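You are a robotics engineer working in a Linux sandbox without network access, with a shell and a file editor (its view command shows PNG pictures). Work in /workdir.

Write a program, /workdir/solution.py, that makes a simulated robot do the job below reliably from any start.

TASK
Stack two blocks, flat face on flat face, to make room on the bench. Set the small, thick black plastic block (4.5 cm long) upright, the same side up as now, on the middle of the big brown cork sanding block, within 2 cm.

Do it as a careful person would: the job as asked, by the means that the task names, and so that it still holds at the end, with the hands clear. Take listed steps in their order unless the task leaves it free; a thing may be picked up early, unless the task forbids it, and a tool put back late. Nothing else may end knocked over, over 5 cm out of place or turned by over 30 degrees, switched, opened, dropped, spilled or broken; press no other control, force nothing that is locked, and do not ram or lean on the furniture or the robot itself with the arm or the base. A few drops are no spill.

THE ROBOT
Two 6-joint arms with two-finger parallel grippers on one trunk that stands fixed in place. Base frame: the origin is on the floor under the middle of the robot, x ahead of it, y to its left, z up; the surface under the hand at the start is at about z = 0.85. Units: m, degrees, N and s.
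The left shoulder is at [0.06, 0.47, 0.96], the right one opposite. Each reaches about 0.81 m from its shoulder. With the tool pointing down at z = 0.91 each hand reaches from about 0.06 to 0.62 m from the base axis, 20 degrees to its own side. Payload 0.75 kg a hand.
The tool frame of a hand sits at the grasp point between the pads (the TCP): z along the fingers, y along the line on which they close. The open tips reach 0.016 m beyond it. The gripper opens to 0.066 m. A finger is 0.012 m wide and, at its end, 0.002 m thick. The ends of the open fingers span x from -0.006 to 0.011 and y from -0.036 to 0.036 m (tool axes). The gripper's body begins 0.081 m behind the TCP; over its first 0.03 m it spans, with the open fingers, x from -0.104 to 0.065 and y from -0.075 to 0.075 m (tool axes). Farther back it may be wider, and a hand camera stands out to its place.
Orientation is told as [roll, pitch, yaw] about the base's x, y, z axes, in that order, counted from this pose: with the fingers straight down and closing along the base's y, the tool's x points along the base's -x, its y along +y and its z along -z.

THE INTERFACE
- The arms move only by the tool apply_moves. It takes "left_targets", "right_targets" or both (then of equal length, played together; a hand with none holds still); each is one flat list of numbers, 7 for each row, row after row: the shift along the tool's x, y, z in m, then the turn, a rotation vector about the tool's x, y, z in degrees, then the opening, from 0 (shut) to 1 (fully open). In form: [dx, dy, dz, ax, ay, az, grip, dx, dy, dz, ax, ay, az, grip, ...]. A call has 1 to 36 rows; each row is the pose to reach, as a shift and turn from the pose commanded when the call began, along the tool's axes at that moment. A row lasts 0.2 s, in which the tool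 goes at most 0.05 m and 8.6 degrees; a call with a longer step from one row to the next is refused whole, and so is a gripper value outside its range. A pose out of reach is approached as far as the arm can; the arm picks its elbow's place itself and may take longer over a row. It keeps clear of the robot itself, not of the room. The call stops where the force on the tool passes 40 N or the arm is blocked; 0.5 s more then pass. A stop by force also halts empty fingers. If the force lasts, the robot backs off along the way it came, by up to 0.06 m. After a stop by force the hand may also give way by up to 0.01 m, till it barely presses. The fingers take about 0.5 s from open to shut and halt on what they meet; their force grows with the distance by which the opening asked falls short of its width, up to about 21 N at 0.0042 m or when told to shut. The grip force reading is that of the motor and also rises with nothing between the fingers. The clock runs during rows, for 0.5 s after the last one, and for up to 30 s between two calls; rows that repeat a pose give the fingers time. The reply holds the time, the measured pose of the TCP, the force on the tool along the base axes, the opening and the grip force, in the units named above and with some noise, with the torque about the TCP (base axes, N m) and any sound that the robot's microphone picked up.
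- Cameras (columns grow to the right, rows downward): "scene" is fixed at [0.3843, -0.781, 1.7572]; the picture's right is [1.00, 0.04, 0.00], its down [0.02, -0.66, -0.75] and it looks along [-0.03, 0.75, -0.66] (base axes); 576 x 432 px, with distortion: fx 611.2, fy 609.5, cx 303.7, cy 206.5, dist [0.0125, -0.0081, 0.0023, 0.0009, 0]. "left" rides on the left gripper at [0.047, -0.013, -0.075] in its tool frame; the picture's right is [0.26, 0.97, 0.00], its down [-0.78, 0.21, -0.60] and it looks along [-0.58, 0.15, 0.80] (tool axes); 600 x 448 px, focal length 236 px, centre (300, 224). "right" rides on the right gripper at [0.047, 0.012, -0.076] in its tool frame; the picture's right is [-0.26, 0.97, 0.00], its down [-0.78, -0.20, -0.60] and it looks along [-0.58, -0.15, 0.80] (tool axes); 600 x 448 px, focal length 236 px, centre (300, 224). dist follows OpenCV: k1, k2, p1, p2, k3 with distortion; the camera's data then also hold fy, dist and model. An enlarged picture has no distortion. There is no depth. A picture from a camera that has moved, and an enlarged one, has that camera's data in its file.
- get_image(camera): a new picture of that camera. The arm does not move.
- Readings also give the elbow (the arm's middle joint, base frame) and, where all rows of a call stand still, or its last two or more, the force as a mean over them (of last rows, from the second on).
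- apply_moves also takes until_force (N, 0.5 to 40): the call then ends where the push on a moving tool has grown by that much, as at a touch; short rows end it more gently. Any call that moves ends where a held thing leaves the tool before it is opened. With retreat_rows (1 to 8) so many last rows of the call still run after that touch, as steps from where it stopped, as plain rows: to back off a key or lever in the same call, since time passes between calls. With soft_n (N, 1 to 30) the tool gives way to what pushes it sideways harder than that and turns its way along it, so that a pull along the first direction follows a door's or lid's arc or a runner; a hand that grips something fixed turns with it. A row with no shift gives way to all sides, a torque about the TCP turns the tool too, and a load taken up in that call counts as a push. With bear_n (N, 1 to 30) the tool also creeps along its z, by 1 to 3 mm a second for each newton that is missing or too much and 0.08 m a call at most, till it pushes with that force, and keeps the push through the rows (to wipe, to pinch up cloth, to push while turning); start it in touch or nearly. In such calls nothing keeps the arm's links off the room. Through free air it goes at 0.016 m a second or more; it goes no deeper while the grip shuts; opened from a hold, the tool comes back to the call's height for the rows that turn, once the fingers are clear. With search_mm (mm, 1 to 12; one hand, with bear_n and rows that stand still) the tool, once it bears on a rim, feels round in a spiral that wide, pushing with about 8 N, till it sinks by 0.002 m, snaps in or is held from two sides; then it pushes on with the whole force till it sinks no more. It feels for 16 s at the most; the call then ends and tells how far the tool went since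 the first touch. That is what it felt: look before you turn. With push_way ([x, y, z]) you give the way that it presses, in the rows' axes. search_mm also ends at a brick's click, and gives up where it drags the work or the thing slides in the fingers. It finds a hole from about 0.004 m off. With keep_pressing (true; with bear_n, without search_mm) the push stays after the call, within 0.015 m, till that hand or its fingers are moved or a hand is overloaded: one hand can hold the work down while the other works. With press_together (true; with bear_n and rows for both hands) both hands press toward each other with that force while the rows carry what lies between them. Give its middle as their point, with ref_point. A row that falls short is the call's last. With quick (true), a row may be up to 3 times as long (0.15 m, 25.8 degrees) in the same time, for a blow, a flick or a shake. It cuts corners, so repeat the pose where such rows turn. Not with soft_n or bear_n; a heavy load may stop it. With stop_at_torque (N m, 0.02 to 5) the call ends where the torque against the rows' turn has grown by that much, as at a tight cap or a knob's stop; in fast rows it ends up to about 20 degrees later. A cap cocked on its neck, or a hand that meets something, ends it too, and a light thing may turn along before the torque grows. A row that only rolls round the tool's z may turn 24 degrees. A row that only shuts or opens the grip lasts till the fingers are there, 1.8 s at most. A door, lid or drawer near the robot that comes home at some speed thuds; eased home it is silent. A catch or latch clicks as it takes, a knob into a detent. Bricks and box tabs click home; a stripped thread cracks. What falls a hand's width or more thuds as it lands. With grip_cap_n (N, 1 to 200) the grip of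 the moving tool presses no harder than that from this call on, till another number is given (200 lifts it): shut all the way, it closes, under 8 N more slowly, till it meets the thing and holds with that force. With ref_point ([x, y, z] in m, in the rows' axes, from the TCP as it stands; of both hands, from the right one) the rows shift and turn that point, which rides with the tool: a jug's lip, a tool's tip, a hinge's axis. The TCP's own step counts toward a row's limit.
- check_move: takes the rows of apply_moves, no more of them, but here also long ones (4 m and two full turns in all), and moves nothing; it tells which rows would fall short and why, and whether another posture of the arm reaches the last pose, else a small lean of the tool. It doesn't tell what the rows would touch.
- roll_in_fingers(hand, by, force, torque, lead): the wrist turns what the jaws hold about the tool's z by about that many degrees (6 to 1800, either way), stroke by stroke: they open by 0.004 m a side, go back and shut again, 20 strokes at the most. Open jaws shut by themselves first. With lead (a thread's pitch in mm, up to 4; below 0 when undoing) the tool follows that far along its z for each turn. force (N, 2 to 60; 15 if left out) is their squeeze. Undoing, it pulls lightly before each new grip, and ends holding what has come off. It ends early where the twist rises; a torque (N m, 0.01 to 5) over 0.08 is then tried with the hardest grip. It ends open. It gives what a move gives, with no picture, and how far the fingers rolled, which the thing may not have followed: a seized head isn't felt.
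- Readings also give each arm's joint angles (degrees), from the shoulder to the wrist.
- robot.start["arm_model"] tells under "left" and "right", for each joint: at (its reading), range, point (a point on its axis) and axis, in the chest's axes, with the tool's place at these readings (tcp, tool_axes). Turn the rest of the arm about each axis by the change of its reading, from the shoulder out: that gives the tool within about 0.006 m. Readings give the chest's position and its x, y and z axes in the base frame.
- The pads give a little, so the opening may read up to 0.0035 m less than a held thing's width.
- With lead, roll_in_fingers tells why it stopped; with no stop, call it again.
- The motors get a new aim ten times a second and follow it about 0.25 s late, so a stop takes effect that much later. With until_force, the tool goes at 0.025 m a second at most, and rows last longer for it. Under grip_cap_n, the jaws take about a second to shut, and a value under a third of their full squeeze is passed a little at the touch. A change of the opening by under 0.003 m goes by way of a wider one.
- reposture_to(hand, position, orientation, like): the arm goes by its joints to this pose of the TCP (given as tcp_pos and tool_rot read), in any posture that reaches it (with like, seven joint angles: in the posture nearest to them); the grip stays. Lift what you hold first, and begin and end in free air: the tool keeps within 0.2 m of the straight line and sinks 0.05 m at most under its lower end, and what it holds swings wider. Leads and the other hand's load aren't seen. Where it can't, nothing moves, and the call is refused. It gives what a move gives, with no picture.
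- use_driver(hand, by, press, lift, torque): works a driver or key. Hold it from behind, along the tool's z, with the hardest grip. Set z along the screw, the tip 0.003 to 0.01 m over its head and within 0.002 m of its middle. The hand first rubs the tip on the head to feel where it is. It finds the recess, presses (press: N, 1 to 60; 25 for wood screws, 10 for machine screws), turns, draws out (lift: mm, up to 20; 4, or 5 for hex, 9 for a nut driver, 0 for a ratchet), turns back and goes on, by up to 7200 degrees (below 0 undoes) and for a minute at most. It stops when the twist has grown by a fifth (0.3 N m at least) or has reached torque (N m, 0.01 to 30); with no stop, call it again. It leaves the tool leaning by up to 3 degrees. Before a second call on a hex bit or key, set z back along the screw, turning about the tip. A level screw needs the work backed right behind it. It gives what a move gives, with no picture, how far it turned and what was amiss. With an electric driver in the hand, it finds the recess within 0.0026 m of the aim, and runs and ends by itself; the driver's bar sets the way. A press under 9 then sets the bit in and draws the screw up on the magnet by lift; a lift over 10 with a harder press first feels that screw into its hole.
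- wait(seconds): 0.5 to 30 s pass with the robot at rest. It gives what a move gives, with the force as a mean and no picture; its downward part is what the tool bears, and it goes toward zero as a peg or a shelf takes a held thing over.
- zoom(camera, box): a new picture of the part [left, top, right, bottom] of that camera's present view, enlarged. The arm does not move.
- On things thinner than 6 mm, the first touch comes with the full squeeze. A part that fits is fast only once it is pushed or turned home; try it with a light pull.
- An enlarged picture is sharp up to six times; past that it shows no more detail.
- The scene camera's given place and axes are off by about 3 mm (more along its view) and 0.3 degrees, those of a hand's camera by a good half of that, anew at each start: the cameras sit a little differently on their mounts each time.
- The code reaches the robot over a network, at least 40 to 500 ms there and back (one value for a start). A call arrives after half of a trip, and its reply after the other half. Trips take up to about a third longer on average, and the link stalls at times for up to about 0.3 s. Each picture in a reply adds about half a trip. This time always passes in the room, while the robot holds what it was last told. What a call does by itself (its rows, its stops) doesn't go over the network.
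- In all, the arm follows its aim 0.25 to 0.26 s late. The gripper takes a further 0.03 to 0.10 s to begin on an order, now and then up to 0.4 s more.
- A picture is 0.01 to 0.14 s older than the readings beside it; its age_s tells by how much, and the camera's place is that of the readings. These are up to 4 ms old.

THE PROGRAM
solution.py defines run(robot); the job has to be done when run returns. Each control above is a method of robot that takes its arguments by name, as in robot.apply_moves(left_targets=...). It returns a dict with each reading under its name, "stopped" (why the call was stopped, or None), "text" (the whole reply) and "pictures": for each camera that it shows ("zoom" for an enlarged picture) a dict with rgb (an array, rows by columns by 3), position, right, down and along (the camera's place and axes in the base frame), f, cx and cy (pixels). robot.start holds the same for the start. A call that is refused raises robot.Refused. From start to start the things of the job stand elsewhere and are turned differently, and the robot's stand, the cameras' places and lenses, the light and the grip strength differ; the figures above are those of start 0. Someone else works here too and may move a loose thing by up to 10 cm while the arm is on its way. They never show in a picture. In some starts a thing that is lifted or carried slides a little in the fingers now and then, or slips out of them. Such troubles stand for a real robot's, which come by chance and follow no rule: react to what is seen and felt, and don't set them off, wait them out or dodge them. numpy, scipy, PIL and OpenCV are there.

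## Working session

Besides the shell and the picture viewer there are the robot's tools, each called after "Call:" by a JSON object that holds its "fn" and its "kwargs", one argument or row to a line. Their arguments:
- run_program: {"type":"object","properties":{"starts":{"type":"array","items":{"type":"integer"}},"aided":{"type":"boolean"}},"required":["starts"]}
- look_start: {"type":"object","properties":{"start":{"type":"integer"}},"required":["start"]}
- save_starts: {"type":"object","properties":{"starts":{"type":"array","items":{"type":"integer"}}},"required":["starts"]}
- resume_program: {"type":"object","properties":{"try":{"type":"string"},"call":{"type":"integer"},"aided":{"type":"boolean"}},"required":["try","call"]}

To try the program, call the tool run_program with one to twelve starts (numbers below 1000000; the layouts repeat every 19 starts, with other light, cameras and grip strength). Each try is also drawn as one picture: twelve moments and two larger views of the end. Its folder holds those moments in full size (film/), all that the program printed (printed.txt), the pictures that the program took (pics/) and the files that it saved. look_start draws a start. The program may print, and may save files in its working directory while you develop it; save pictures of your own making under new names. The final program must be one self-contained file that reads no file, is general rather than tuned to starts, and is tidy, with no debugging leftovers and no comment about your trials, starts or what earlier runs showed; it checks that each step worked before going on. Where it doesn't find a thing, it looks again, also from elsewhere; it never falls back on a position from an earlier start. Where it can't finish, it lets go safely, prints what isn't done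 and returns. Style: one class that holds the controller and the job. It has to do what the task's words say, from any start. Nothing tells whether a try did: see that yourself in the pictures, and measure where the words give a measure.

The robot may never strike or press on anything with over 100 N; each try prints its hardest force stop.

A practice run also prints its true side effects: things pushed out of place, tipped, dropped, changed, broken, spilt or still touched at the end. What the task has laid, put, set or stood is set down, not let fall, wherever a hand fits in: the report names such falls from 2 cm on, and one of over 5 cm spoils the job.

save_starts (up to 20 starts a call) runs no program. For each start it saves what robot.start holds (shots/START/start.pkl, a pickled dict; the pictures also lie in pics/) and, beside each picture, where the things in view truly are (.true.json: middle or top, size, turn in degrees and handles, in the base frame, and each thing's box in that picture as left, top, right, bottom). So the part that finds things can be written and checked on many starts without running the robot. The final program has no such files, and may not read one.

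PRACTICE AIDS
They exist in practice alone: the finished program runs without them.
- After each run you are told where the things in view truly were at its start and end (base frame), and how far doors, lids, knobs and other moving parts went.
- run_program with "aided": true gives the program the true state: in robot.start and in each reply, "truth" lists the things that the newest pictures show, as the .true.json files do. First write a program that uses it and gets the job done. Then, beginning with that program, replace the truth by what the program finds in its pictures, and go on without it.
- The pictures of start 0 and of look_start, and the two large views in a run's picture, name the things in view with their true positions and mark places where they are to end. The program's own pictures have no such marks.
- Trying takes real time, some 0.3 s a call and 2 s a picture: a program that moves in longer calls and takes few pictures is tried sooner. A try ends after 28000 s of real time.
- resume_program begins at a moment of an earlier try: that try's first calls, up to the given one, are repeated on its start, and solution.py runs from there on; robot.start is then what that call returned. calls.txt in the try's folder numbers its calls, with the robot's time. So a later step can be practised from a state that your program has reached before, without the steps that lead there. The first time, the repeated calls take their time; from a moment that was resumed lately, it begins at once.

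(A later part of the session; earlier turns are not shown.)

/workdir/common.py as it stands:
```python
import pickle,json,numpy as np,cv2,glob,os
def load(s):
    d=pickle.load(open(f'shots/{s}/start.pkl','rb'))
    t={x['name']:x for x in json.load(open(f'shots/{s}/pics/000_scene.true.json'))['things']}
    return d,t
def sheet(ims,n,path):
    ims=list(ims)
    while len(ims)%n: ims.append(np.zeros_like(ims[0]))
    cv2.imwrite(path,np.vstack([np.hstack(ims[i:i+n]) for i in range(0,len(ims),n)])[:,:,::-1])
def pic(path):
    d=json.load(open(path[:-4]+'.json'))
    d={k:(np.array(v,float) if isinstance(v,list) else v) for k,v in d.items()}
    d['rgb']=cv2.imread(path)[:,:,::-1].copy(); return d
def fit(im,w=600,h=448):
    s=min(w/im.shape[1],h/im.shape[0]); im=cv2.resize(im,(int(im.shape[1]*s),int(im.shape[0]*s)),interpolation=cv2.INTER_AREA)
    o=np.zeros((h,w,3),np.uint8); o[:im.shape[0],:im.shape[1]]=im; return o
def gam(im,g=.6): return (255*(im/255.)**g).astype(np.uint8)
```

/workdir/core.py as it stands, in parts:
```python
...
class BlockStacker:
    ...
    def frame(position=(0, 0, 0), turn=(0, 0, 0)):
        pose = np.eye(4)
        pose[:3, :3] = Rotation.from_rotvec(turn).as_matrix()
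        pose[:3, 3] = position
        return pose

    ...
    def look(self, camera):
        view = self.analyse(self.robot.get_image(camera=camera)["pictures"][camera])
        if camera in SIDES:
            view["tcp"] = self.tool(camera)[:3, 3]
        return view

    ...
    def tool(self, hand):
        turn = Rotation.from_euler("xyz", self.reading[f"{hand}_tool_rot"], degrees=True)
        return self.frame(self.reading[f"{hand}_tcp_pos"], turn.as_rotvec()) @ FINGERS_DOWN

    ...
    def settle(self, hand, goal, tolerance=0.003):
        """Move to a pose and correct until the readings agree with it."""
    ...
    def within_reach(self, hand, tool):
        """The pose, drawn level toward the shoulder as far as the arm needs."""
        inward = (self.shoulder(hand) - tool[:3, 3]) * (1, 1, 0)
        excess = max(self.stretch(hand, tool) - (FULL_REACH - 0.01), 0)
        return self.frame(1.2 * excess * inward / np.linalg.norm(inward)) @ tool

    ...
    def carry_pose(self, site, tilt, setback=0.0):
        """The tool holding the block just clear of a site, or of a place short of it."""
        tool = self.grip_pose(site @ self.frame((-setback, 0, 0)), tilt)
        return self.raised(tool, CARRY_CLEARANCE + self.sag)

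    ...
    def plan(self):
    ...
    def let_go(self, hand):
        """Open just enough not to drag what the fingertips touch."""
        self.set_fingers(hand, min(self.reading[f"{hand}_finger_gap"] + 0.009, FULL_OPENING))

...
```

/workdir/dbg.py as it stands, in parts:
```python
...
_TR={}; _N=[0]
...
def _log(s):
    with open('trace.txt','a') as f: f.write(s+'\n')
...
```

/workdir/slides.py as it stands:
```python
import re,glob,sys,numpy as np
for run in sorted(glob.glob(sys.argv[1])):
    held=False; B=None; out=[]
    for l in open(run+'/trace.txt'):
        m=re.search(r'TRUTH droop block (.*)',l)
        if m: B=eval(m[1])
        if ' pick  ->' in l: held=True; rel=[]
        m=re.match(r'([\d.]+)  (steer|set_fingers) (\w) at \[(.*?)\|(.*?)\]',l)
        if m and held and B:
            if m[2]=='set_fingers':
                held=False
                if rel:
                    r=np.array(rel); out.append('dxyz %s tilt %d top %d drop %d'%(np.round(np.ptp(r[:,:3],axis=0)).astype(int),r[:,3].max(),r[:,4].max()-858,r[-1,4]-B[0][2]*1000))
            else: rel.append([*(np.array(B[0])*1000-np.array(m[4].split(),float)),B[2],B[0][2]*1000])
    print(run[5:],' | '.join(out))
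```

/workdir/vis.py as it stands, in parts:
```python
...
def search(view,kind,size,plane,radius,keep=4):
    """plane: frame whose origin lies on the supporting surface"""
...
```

Call:
{"fn": "run_program", "kwargs": {
  "starts": [16,1,19,21,24,26],
  "aided": true
}}

```text
start 16: the program ran to its end; ended at 73 s after 54 calls; force stops 0; side effects: none; picture: runs/007_start16/film.png
truly, at the start (base frame, m): droop block middle [0.469, 0.071, 0.858], turned -90.0 degrees; sanding block middle [0.519, 0.164, 0.865], turned -58.0 degrees; pack C connector middle [0.606, -0.061, 0.879], turned to -0.0 degrees (shut 0.0, open 40.0); pliers handle middle [0.339, 0.342, 0.858], turned to 0.0 degrees (shut 0.0, open 32.0); battery pack middle [0.606, -0.047, 0.869], turned -90.0 degrees; pliers middle [0.346, 0.373, 0.857], turned -153.0 degrees; body clip middle [0.381, 0.454, 0.914], turned -65.0 degrees; charging lead plug middle [0.615, -0.173, 0.853], turned 0.0 degrees; right body post middle [0.386, 0.455, 0.909], turned to -0.0 degrees (shut -90.0, open 90.0); hex driver middle [0.539, 0.317, 0.859], turned 1.0 degrees; front wheel middle [0.328, 0.503, 0.896], turned -86.0 degrees; right steering knuckle middle [0.334, 0.503, 0.896], turned to 0.0 degrees (shut -14.0, open 14.0); left body post middle [0.476, 0.459, 0.909], turned to -0.0 degrees (shut -90.0, open 90.0); pack D connector middle [0.706, -0.061, 0.879], turned to -0.0 degrees (shut 0.0, open 40.0); battery pack middle [0.706, -0.047, 0.869], turned -90.0 degrees; nylon spacer middle [0.573, 0.264, 0.852], turned -86.0 degrees
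truly, at the end (base frame, m): droop block middle [0.519, 0.166, 0.888], turned -90.0 degrees; sanding block middle [0.519, 0.164, 0.865], turned -58.0 degrees; body clip middle [0.381, 0.454, 0.914], turned -65.0 degrees; right body post middle [0.386, 0.455, 0.909], turned to -0.0 degrees (shut -90.0, open 90.0); front wheel middle [0.328, 0.503, 0.896], turned -86.0 degrees; right steering knuckle middle [0.334, 0.503, 0.896], turned to 0.0 degrees (shut -14.0, open 14.0); pliers middle [0.346, 0.373, 0.857], turned -153.0 degrees; pliers handle middle [0.339, 0.342, 0.858], turned to 0.0 degrees (shut 0.0, open 32.0); right front battery strap middle [0.349, 0.59, 0.895], turned -90.0 degrees; left body post middle [0.476, 0.459, 0.909], turned to -0.0 degrees (shut -90.0, open 90.0); pack A connector middle [0.343, 0.634, 0.907], turned to -0.0 degrees (shut 0.0, open 40.0); battery pack middle [0.338, 0.648, 0.9], turned -87.0 degrees; hex driver middle [0.539, 0.317, 0.859], turned 1.0 degrees; right rear battery strap middle [0.343, 0.683, 0.896], turned -90.0 degrees; front wheel middle [0.531, 0.515, 0.896], turned 94.0 degrees; model car middle [0.434, 0.619, 0.936], turned -90.0 degrees
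truly, parts that move: pack C connector turns from 0 (shut) to 40 (open) degrees: -0 at the start, -0 to -0 on the way, -0 at the end; pliers handle turns from 0 (shut) to 32 (open) degrees: 0 at the start, 0 to 0 on the way, 0 at the end; right body post turns from -90 (shut) to 90 (open) degrees: -0 at the start, -0 to -0 on the way, -0 at the end; right steering knuckle turns from -14 (shut) to 14 (open) degrees: 0 at the start, 0 to 0 on the way, 0 at the end; left body post turns from -90 (shut) to 90 (open) degrees: -0 at the start, -0 to -0 on the way, -0 at the end; pack D connector turns from 0 (shut) to 40 (open) degrees: -0 at the start, -0 to -0 on the way, -0 at the end; pack A connector turns from 0 (shut) to 40 (open) degrees: -0 at the start, -0 to -0 on the way, -0 at the end; left steering knuckle turns from -14 (shut) to 14 (open) degrees: 0 at the start, 0 to 0 on the way, 0 at the end
Done: the block lies 2 mm from the cork's middle.

start 1: the program ran to its end; ended at 77 s after 58 calls; force stops 0; side effects: none; picture: runs/007_start1/film.png
truly, at the start (base frame, m): droop block middle [0.439, -0.037, 0.858], turned -90.0 degrees; sanding block middle [0.454, 0.053, 0.865], turned 58.0 degrees; pliers handle middle [0.289, 0.292, 0.858], turned to 0.0 degrees (shut 0.0, open 32.0); hex driver middle [0.489, 0.267, 0.859], turned 1.0 degrees; pliers middle [0.296, 0.323, 0.857], turned -153.0 degrees; nylon spacer middle [0.523, 0.214, 0.852], turned -86.0 degrees; pack C connector middle [0.556, -0.111, 0.879], turned to -0.0 degrees (shut 0.0, open 40.0); battery pack middle [0.556, -0.097, 0.869], turned -90.0 degrees; body clip middle [0.331, 0.404, 0.914], turned -65.0 degrees; right body post middle [0.335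, 0.405, 0.909], turned to -0.0 degrees (shut -90.0, open 90.0); charging lead plug middle [0.565, -0.223, 0.853], turned 0.0 degrees; hook and loop roll middle [0.618, 0.254, 0.856], turned -86.0 degrees; front wheel middle [0.278, 0.453, 0.896], turned -86.0 degrees; pack D connector middle [0.656, -0.111, 0.879], turned to -0.0 degrees (shut 0.0, open 40.0); battery pack middle [0.656, -0.097, 0.869], turned -90.0 degrees; black charging lead middle [0.626, -0.308, 0.854]
truly, at the end (base frame, m): droop block middle [0.458, 0.054, 0.888], turned -90.0 degrees; sanding block middle [0.454, 0.053, 0.865], turned 58.0 degrees; pliers middle [0.296, 0.323, 0.857], turned -153.0 degrees; pliers handle middle [0.289, 0.292, 0.858], turned to 0.0 degrees (shut 0.0, open 32.0); model car middle [0.384, 0.569, 0.936], turned -90.0 degrees; hex driver middle [0.489, 0.267, 0.859], turned 1.0 degrees; steering wheel middle [0.565, -0.544, 1.002], turned to 0.0 degrees (shut 0.0, open 35.0); transmitter power switch middle [0.607, -0.483, 1.042], slid to 0.0 (shut 0.0, open 0.008); steering trim knob middle [0.607, -0.532, 1.043], turned to -0.0 degrees (shut -90.0, open 90.0); throttle trigger middle [0.61, -0.491, 0.951], turned to -0.0 degrees (shut 0.0, open 24.0); nylon spacer middle [0.523, 0.214, 0.852], turned -86.0 degrees; radio transmitter middle [0.61, -0.518, 0.966], turned -90.0 degrees; charging lead plug middle [0.565, -0.223, 0.853], turned 0.0 degrees
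truly, parts that move: pliers handle turns from 0 (shut) to 32 (open) degrees: 0 at the start, 0 to 0 on the way, 0 at the end; pack C connector turns from 0 (shut) to 40 (open) degrees: -0 at the start, -0 to -0 on the way, -0 at the end; right body post turns from -90 (shut) to 90 (open) degrees: -0 at the start, -0 to -0 on the way, -0 at the end; pack D connector turns from 0 (shut) to 40 (open) degrees: -0 at the start, -0 to -0 on the way, -0 at the end; charger start key slides from 0 (shut) to 2 (open) mm: -0 at the start, -0 to -0 on the way, -0 at the end; charger mode switch slides from 0 (shut) to 14 (open) mm: 0 at the start, 0 to 0 on the way, 0 at the end; steering wheel turns from 0 (shut) to 35 (open) degrees: 0 at the start, 0 to 0 on the way, 0 at the end; transmitter power switch slides from 0 (shut) to 8 (open) mm: 0 at the start, 0 to 0 on the way, 0 at the end
Done: the block lies 3 mm from the cork's middle.

start 19: the program ran to its end; ended at 112 s after 87 calls; force stops 0; side effects: none; picture: runs/007_start19/film.png
truly, at the start (base frame, m): droop block middle [0.521, -0.051, 0.858], turned -90.0 degrees; sanding block middle [0.407, 0.163, 0.865], turned -57.0 degrees; pack C connector middle [0.606, -0.011, 0.879], turned to -0.0 degrees (shut 0.0, open 40.0); pliers handle middle [0.339, 0.392, 0.858], turned to 0.0 degrees (shut 0.0, open 32.0); charging lead plug middle [0.615, -0.123, 0.853], turned 0.0 degrees; battery pack middle [0.606, 0.003, 0.869], turned -90.0 degrees; pliers middle [0.346, 0.423, 0.857], turned -153.0 degrees; hex driver middle [0.539, 0.367, 0.859], turned 1.0 degrees; right body post middle [0.385, 0.505, 0.909], turned to -0.0 degrees (shut -90.0, open 90.0); red charging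 lead middle [0.673, -0.215, 0.853]; black charging lead middle [0.676, -0.208, 0.854]; pack D connector middle [0.706, -0.011, 0.879], turned to -0.0 degrees (shut 0.0, open 40.0); transmitter power switch middle [0.657, -0.383, 1.042], slid to 0.0 (shut 0.0, open 0.008); battery pack middle [0.706, 0.003, 0.869], turned -90.0 degrees; front wheel middle [0.328, 0.553, 0.896], turned -86.0 degrees; steering wheel middle [0.616, -0.444, 1.002], turned to 0.0 degrees (shut 0.0, open 35.0)
truly, at the end (base frame, m): droop block middle [0.408, 0.162, 0.888], turned -92.0 degrees; sanding block middle [0.407, 0.163, 0.865], turned -57.0 degrees; hex driver middle [0.539, 0.367, 0.859], turned 1.0 degrees; front wheel middle [0.531, 0.566, 0.896], turned 94.0 degrees; steering wheel middle [0.616, -0.444, 1.002], turned to 0.0 degrees (shut 0.0, open 35.0); model car middle [0.434, 0.669, 0.936], turned -90.0 degrees; transmitter power switch middle [0.657, -0.383, 1.042], slid to 0.0 (shut 0.0, open 0.008); steering trim knob middle [0.657, -0.432, 1.043], turned to -0.0 degrees (shut -90.0, open 90.0); throttle trigger middle [0.66, -0.391, 0.951], turned to -0.0 degrees (shut 0.0, open 24.0); radio transmitter middle [0.66, -0.418, 0.966], turned -90.0 degrees
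truly, parts that move: pack C connector turns from 0 (shut) to 40 (open) degrees: -0 at the start, -0 to -0 on the way, -0 at the end; pliers handle turns from 0 (shut) to 32 (open) degrees: 0 at the start, 0 to 0 on the way, 0 at the end; right body post turns from -90 (shut) to 90 (open) degrees: -0 at the start, -0 to -0 on the way, -0 at the end; pack D connector turns from 0 (shut) to 40 (open) degrees: -0 at the start, -0 to -0 on the way, -0 at the end; transmitter power switch slides from 0 (shut) to 8 (open) mm: 0 at the start, 0 to 0 on the way, 0 at the end; steering wheel turns from 0 (shut) to 35 (open) degrees: 0 at the start, 0 to 0 on the way, 0 at the end; steering trim knob turns from -90 (shut) to 90 (open) degrees: -0 at the start, -0 to -0 on the way, -0 at the end; charger start key slides from 0 (shut) to 2 (open) mm: -0 at the start, -0 to -0 on the way, -0 at the end
Done: the block lies 2 mm from the cork's middle.

start 21: the program ran to its end; ended at 196 s after 103 calls; force stops 0; side effects: none; picture: runs/007_start21/film.png
truly, at the start (base frame, m): droop block middle [0.518, -0.146, 0.858], turned -90.0 degrees; sanding block middle [0.43, 0.114, 0.865], turned 166.0 degrees; pliers handle middle [0.339, 0.342, 0.858], turned to 0.0 degrees (shut 0.0, open 32.0); hex driver middle [0.539, 0.317, 0.859], turned 1.0 degrees; pliers middle [0.346, 0.373, 0.857], turned -153.0 degrees; pack C connector middle [0.606, -0.061, 0.879], turned to -0.0 degrees (shut 0.0, open 40.0); battery pack middle [0.606, -0.047, 0.869], turned -90.0 degrees; truing lever middle [0.676, -0.747, 1.005], turned to -0.0 degrees (shut 0.0, open 28.0); body clip middle [0.381, 0.454, 0.914], turned -65.0 degrees; right body post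 middle [0.385, 0.455, 0.909], turned to -0.0 degrees (shut -90.0, open 90.0); yellow-ringed spare front wheel middle [0.61, -0.6, 0.867], turned -90.0 degrees; steering wheel middle [0.616, -0.494, 1.002], turned to 0.0 degrees (shut 0.0, open 35.0); truer arbor middle [0.683, -0.77, 0.92], turned to -0.0 degrees (shut 0.0, open 360.0); front wheel middle [0.328, 0.503, 0.896], turned -86.0 degrees; steering trim knob middle [0.657, -0.482, 1.043], turned to -0.0 degrees (shut -90.0, open 90.0); hook and loop roll middle [0.668, 0.304, 0.856], turned -86.0 degrees
truly, at the end (base frame, m): droop block middle [0.429, 0.114, 0.888], turned -110.0 degrees; sanding block middle [0.43, 0.114, 0.865], turned 166.0 degrees; front wheel middle [0.328, 0.503, 0.896], turned -86.0 degrees; pliers middle [0.346, 0.373, 0.857], turned -153.0 degrees; pliers handle middle [0.339, 0.342, 0.858], turned to 0.0 degrees (shut 0.0, open 32.0); right front battery strap middle [0.349, 0.59, 0.895], turned -90.0 degrees; pack A connector middle [0.343, 0.634, 0.907], turned to -0.0 degrees (shut 0.0, open 40.0); battery pack middle [0.338, 0.648, 0.9], turned -86.0 degrees; hex driver middle [0.539, 0.317, 0.859], turned 1.0 degrees; left steering knuckle middle [0.525, 0.515, 0.896], turned to 0.0 degrees (shut -14.0, open 14.0); right rear battery strap middle [0.343, 0.683, 0.896], turned -90.0 degrees; front wheel middle [0.531, 0.516, 0.896], turned 94.0 degrees; model car middle [0.434, 0.619, 0.936], turned -90.0 degrees; car stand middle [0.422, 0.618, 0.863], turned -90.0 degrees; left front battery strap middle [0.512, 0.605, 0.895], turned -90.0 degrees; nylon spacer middle [0.573, 0.264, 0.852], turned -86.0 degrees
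truly, parts that move: pliers handle turns from 0 (shut) to 32 (open) degrees: 0 at the start, 0 to 0 on the way, 0 at the end; pack C connector turns from 0 (shut) to 40 (open) degrees: -0 at the start, -0 to -0 on the way, -0 at the end; truing lever turns from 0 (shut) to 28 (open) degrees: -0 at the start, -0 to -0 on the way, -0 at the end; right body post turns from -90 (shut) to 90 (open) degrees: -0 at the start, -0 to -0 on the way, -0 at the end; steering wheel turns from 0 (shut) to 35 (open) degrees: 0 at the start, 0 to 0 on the way, 0 at the end; truer arbor turns from 0 (shut) to 360 (open) degrees: -0 at the start, -0 to -0 on the way, -0 at the end; steering trim knob turns from -90 (shut) to 90 (open) degrees: -0 at the start, -0 to -0 on the way, -0 at the end; pack A connector turns from 0 (shut) to 40 (open) degrees: -0 at the start, -0 to -0 on the way, -0 at the end
Setback: the block is no longer where it was.
Setback: the block slipped out.
Done: the block lies 1 mm from the cork's middle.

start 24: the program ran to its end; ended at 66 s after 53 calls; force stops 0; side effects: none; picture: runs/007_start24/film.png
truly, at the start (base frame, m): droop block middle [0.472, -0.2, 0.858], turned -90.0 degrees; sanding block middle [0.382, 0.061, 0.865], turned -146.0 degrees; hex driver middle [0.489, 0.267, 0.859], turned 1.0 degrees; pliers handle middle [0.289, 0.292, 0.858], turned to 0.0 degrees (shut 0.0, open 32.0); nylon spacer middle [0.523, 0.214, 0.852], turned -86.0 degrees; charging lead plug middle [0.565, -0.223, 0.853], turned 0.0 degrees; pliers middle [0.296, 0.323, 0.857], turned -153.0 degrees; pack C connector middle [0.556, -0.111, 0.879], turned to -0.0 degrees (shut 0.0, open 40.0); battery pack middle [0.556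, -0.097, 0.869], turned -90.0 degrees; steering wheel middle [0.565, -0.544, 1.002], turned to 0.0 degrees (shut 0.0, open 35.0); throttle trigger middle [0.61, -0.491, 0.951], turned to -0.0 degrees (shut 0.0, open 24.0); red charging lead middle [0.623, -0.315, 0.853]; black charging lead middle [0.626, -0.308, 0.854]; radio transmitter middle [0.61, -0.518, 0.966], turned -90.0 degrees; left body post middle [0.426, 0.409, 0.909], turned to -0.0 degrees (shut -90.0, open 90.0); hook and loop roll middle [0.618, 0.254, 0.856], turned -86.0 degrees
truly, at the end (base frame, m): droop block middle [0.382, 0.059, 0.888], turned -31.0 degrees; sanding block middle [0.382, 0.061, 0.865], turned -146.0 degrees; pliers middle [0.296, 0.323, 0.857], turned -153.0 degrees; body clip middle [0.424, 0.413, 0.914], turned -144.0 degrees; pliers handle middle [0.289, 0.292, 0.858], turned to 0.0 degrees (shut 0.0, open 32.0); left body post middle [0.426, 0.409, 0.909], turned to -0.0 degrees (shut -90.0, open 90.0); model car middle [0.384, 0.569, 0.936], turned -90.0 degrees; front wheel middle [0.481, 0.465, 0.896], turned 94.0 degrees; car stand middle [0.372, 0.568, 0.863], turned -90.0 degrees; hex driver middle [0.489, 0.267, 0.859], turned 1.0 degrees; steering wheel middle [0.565, -0.544, 1.002], turned to 0.0 degrees (shut 0.0, open 35.0); transmitter power switch middle [0.607, -0.483, 1.042], slid to 0.0 (shut 0.0, open 0.008); steering trim knob middle [0.607, -0.532, 1.043], turned to -0.0 degrees (shut -90.0, open 90.0); nylon spacer middle [0.523, 0.214, 0.852], turned -86.0 degrees; throttle trigger middle [0.61, -0.491, 0.951], turned to -0.0 degrees (shut 0.0, open 24.0); radio transmitter middle [0.61, -0.518, 0.966], turned -90.0 degrees
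truly, parts that move: pliers handle turns from 0 (shut) to 32 (open) degrees: 0 at the start, 0 to 0 on the way, 0 at the end; pack C connector turns from 0 (shut) to 40 (open) degrees: -0 at the start, -0 to -0 on the way, -0 at the end; steering wheel turns from 0 (shut) to 35 (open) degrees: 0 at the start, 0 to 0 on the way, 0 at the end; throttle trigger turns from 0 (shut) to 24 (open) degrees: -0 at the start, -0 to -0 on the way, -0 at the end; left body post turns from -90 (shut) to 90 (open) degrees: -0 at the start, -0 to -0 on the way, -0 at the end; charger start key slides from 0 (shut) to 2 (open) mm: -0 at the start, -0 to -0 on the way, -0 at the end; pack D connector turns from 0 (shut) to 40 (open) degrees: -0 at the start, -0 to -0 on the way, -0 at the end; charger mode switch slides from 0 (shut) to 14 (open) mm: 0 at the start, 0 to 0 on the way, 0 at the end
Done: the block lies 2 mm from the cork's middle.

start 26: the program ran to its end; ended at 77 s after 58 calls; force stops 0; side effects: none; picture: runs/007_start26/film.png
truly, at the start (base frame, m): droop block middle [0.418, -0.036, 0.858], turned -90.0 degrees; sanding block middle [0.348, 0.095, 0.865], turned 174.0 degrees; hex driver middle [0.489, 0.267, 0.859], turned 1.0 degrees; pliers handle middle [0.289, 0.292, 0.858], turned to 0.0 degrees (shut 0.0, open 32.0); pliers middle [0.296, 0.323, 0.857], turned -153.0 degrees; body clip middle [0.331, 0.404, 0.914], turned -65.0 degrees; right body post middle [0.335, 0.405, 0.909], turned to -0.0 degrees (shut -90.0, open 90.0); nylon spacer middle [0.523, 0.214, 0.852], turned -86.0 degrees; left body post middle [0.426, 0.409, 0.909], turned to -0.0 degrees (shut -90.0, open 90.0); pack C connector middle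 [0.556, -0.111, 0.879], turned to -0.0 degrees (shut 0.0, open 40.0); battery pack middle [0.556, -0.097, 0.869], turned -90.0 degrees; right steering knuckle middle [0.284, 0.453, 0.896], turned to 0.0 degrees (shut -14.0, open 14.0); front wheel middle [0.278, 0.453, 0.896], turned -86.0 degrees; hook and loop roll middle [0.618, 0.254, 0.856], turned -86.0 degrees; front wheel middle [0.481, 0.465, 0.896], turned 94.0 degrees; charging lead plug middle [0.565, -0.223, 0.853], turned 0.0 degrees
truly, at the end (base frame, m): droop block middle [0.345, 0.093, 0.888], turned -39.0 degrees; sanding block middle [0.348, 0.095, 0.865], turned 174.0 degrees; body clip middle [0.331, 0.404, 0.914], turned -65.0 degrees; right body post middle [0.335, 0.405, 0.909], turned to -0.0 degrees (shut -90.0, open 90.0); front wheel middle [0.278, 0.453, 0.896], turned -86.0 degrees; right steering knuckle middle [0.284, 0.453, 0.896], turned to 0.0 degrees (shut -14.0, open 14.0); right front battery strap middle [0.299, 0.54, 0.895], turned -90.0 degrees; pliers middle [0.296, 0.323, 0.857], turned -153.0 degrees; left body post middle [0.426, 0.409, 0.909], turned to -0.0 degrees (shut -90.0, open 90.0); pliers handle middle [0.289, 0.292, 0.858], turned to 0.0 degrees (shut 0.0, open 32.0); battery pack middle [0.288, 0.598, 0.9], turned -87.0 degrees; model car middle [0.384, 0.569, 0.936], turned -90.0 degrees; front wheel middle [0.481, 0.465, 0.896], turned 94.0 degrees; car stand middle [0.372, 0.568, 0.863], turned -90.0 degrees; left front battery strap middle [0.462, 0.555, 0.895], turned -90.0 degrees; hex driver middle [0.489, 0.267, 0.859], turned 1.0 degrees
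truly, parts that move: pliers handle turns from 0 (shut) to 32 (open) degrees: 0 at the start, 0 to 0 on the way, 0 at the end; right body post turns from -90 (shut) to 90 (open) degrees: -0 at the start, -0 to -0 on the way, -0 at the end; left body post turns from -90 (shut) to 90 (open) degrees: -0 at the start, -0 to -0 on the way, -0 at the end; pack C connector turns from 0 (shut) to 40 (open) degrees: -0 at the start, -0 to -0 on the way, -0 at the end; right steering knuckle turns from -14 (shut) to 14 (open) degrees: 0 at the start, 0 to 0 on the way, 0 at the end; pack D connector turns from 0 (shut) to 40 (open) degrees: -0 at the start, -0 to -0 on the way, -0 at the end
Done: the block lies 3 mm from the cork's middle.
```

```bash
cd /workdir && cat > summ.py <<'E'
import re,glob,sys,numpy as np
for run in sorted(glob.glob(sys.argv[1])):
    T=open(run+'/trace.txt').read(); o=[]; best=None; B=None
    for l in T.split('\n'):
        if m:=re.search(r'TRUTH droop block (.*)',l): B=eval(m[1])
        if 'pic ' in l: best=None
        if m:=re.search(r'  fit \w+ .*\] ([\d.]+) ([\d.]+)\)',l):
            c=(float(m[1]),float(m[2])); best=c if best is None or c[0]-c[1]>best[0]-best[1] else best
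        if m:=re.search(r'plan  -> .*cost=([\d.]+) hand=(\w).* width=([\d.]+) opening=([\d.]+) tilt=([-\d.]+) goal_tilt=([-\d.]+) on_cork=(\w)',l): o.append('\n   PLAN@%s %s c%.1f w%d/%d t%d>%d %s'%(l.split('.')[0],m[2],float(m[1]),float(m[3])*1e3,float(m[4])*1e3,round(float(m[5])*57.3),round(float(m[6])*57.3),m[7]))
        if m:=re.search(r'(find_by_hand|find_in_scene) (\w+) -> (None)?',l): o.append('%s%s%s:%s'%('S' if 'scene' in m[1] else 'h',m[2][0],'X' if m[3] else '','%d/%d'%(best[0]*100,best[1]*100) if best else ''))
        if m:=re.search(r'uncovered (\d+) of (\d+)',l): o.append('u%d%%'%(100*int(m[1])/max(int(m[2]),1)))
        if m:=re.search(r'(touch_down|measure_sag) \w* -> ([-\d.]+)',l): o.append('%s%+d'%({'t':'td','m':'sag'}[m[1][0]],float(m[2])*1e3))
        if m:=re.search(r'(pick|carry|centre_on_cork|set_down|clear_hands|plan|search_by_hand) RAISED (.*)',l): o.append('!!'+m[2]+' '+str(B))
        if 'STOPPED' in l and 'left the tool' not in l: o.append('!!STOP')
        if 'FAULT' in l: o.append(l.strip())
        if 'set_down  ->' in l: o.append('z%d t%d'%(B[0][2]*1000,B[2]))
    print(run[5:],' '.join(o))
E
python summ.py 'runs/007_*'; python slides.py 'runs/007_*'
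cat > mkfault.py <<'E'
import sys
from common import *
table={}
for a in sys.argv[1:]:
    s,f=a.split('='); t=load(int(s)%19)[1]; table[tuple(t['droop block']['centre'][:2])]=f
src=open('core.py').read()+open('dbg.py').read()+'''
_TABLE=%r
_run2=run
def run(robot):
    c=[t for t in robot.start['truth'] if t['name']=='droop block'][0]['centre']
    k=min(_TABLE,key=lambda k:np.hypot(k[0]-c[0],k[1]-c[1]))
    kind,*arg=(_TABLE[k] if np.hypot(k[0]-c[0],k[1]-c[1])<.004 else 'none').split(','); arg=list(map(float,arg)); todo=[1]
    B=BlockStacker
    if kind=='edge':
        cc=B.centre_on_cork
        def f(self,plan,goal):
            goal=cc(self,plan,goal)
            if not todo: return goal
            todo.pop(); h=plan['hand']; self.look(h)
            (cx,cy,_),cyaw,_t=_TR['sanding block']; (bx,by,_),_,_=_TR['droop block']
            a=np.radians(cyaw+arg[0]); d=(0.055 if arg[0]%%180==0 else 0.031)+arg[1]/1000
            off=np.array([cx-bx+d*np.cos(a),cy-by+d*np.sin(a),0])
            self.settle(h,self.within_reach(h,self.frame(off)@self.tool(h)),0.003)
            self.let_go(h); self.dropped=True; _log('FAULT dropped %%s'%%(_TR['droop block'],))
            raise RuntimeError('injected drop')
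        B.centre_on_cork=f
    if kind=='off':
        cc=B.centre_on_cork
        def f(self,plan,goal):
            goal=cc(self,plan,goal)
            if todo: todo.pop(); goal=self.frame((arg[0]/1e3,arg[1]/1e3,0))@goal; self.settle(plan['hand'],self.carry_pose(goal,plan['tilt']))
            return goal
        B.centre_on_cork=f
    if kind=='cork':
        pl=B.plan
        def f(self):
            p=pl(self)
            if todo and p['on_cork']: todo.pop(); p['goal']=self.frame((arg[0]/1e3,arg[1]/1e3,0))@p['goal']; _log('FAULT goal shifted')
            return p
        B.plan=f
    if kind in('noblock','nocork'):
        fs=B.find_in_scene
        B.find_in_scene=lambda self,view,name: None if name==kind[2:] else fs(self,view,name)
    _run2(robot)
'''%table
open('solution.py','w').write(src)
E
python mkfault.py 16=edge,-90,4 17=edge,90,3 26=cork,60,-40 24=off,-12,-10 15=nocork 6=cork,-70,20 && python -c "import solution"
```

```text
007_start1 Sc:96/3 Sb:24/18 
   PLAN@9 l c2.2 w45/66 t25>25 T hb:81/10 hb:81/4 u0% td-1 sag+0 u0% hc:74/7 td+2 z888 t0 u0% Sc:95/4 Sb:100/0
007_start16 Sc:100/0 Sb:100/0 
   PLAN@9 l c0.2 w24/58 t10>10 T hb:97/4 hb:100/0 u0% td+2 sag+0 u0% hc:62/8 td+0 z888 t0 u0% Sc:100/0 Sb:100/0
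007_start19 Sc:92/7 Sb:100/0 
   PLAN@8 r c2.3 w24/58 t25>25 F hb:100/0 hb:100/0 u0% td+4 td+0 z858 t0 u0% Sc:94/5 Sb:100/0 
   PLAN@56 l c0.4 w24/58 t20>20 T hb:97/4 hb:100/0 u0% td+5 sag+0 u0% hc:64/3 td-2 z888 t0 u0% Sc:94/5 Sb:97/2
007_start21 Sc:100/0 Sb:100/0 
   PLAN@14 r c1.7 w24/58 t15>15 F hb:100/2 hbX:0/100 !!the block is no longer where it was ([0.548, -0.076, 0.858], -96.0, 0) u0% Sc:97/2 Sb:96/0 
   PLAN@51 r c2.4 w24/58 t30>30 F hb:81/1 hb:81/0 u0% td+7 !!the block slipped out ([0.423, 0.005, 0.858], -109.0, 0) u0% Sc:99/0 Sb:100/0 
   PLAN@110 l c0.3 w24/58 t15>15 T hb:100/2 hb:100/0 u0% td+6 sag+3 u0% hc:74/2 td-2 z888 t0 u0% Sc:21/37 Sb:97/0
007_start24 Sc:100/0 Sb:100/0 
   PLAN@9 r c0.6 w24/58 t20>20 T hb:100/0 hb:100/0 u0% td+6 sag+3 u0% hc:59/10 td-3 z888 t0 u0% Sc:100/0 Sb:98/1
007_start26 Sc:90/9 Sb:93/6 
   PLAN@9 r c0.6 w24/58 t25>25 T hb:100/0 hb:98/1 u0% td+3 sag+2 u0% hc:64/6 td+1 z888 t0 u0% Sc:94/5 Sb:92/3
007_start1 dxyz [2 1 2] tilt 1 top 43 drop 0
007_start16 dxyz [1 2 1] tilt 2 top 46 drop 0
007_start19 dxyz [1 1 0] tilt 1 top 11 drop 0 | dxyz [3 1 1] tilt 2 top 49 drop 0
007_start21 dxyz [0 0 0] tilt 1 top 10 drop 10 | dxyz [1 1 2] tilt 1 top 47 drop 0
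007_start24 dxyz [1 2 1] tilt 2 top 45 drop 0
007_start26 dxyz [2 4 2] tilt 6 top 49 drop 2
```

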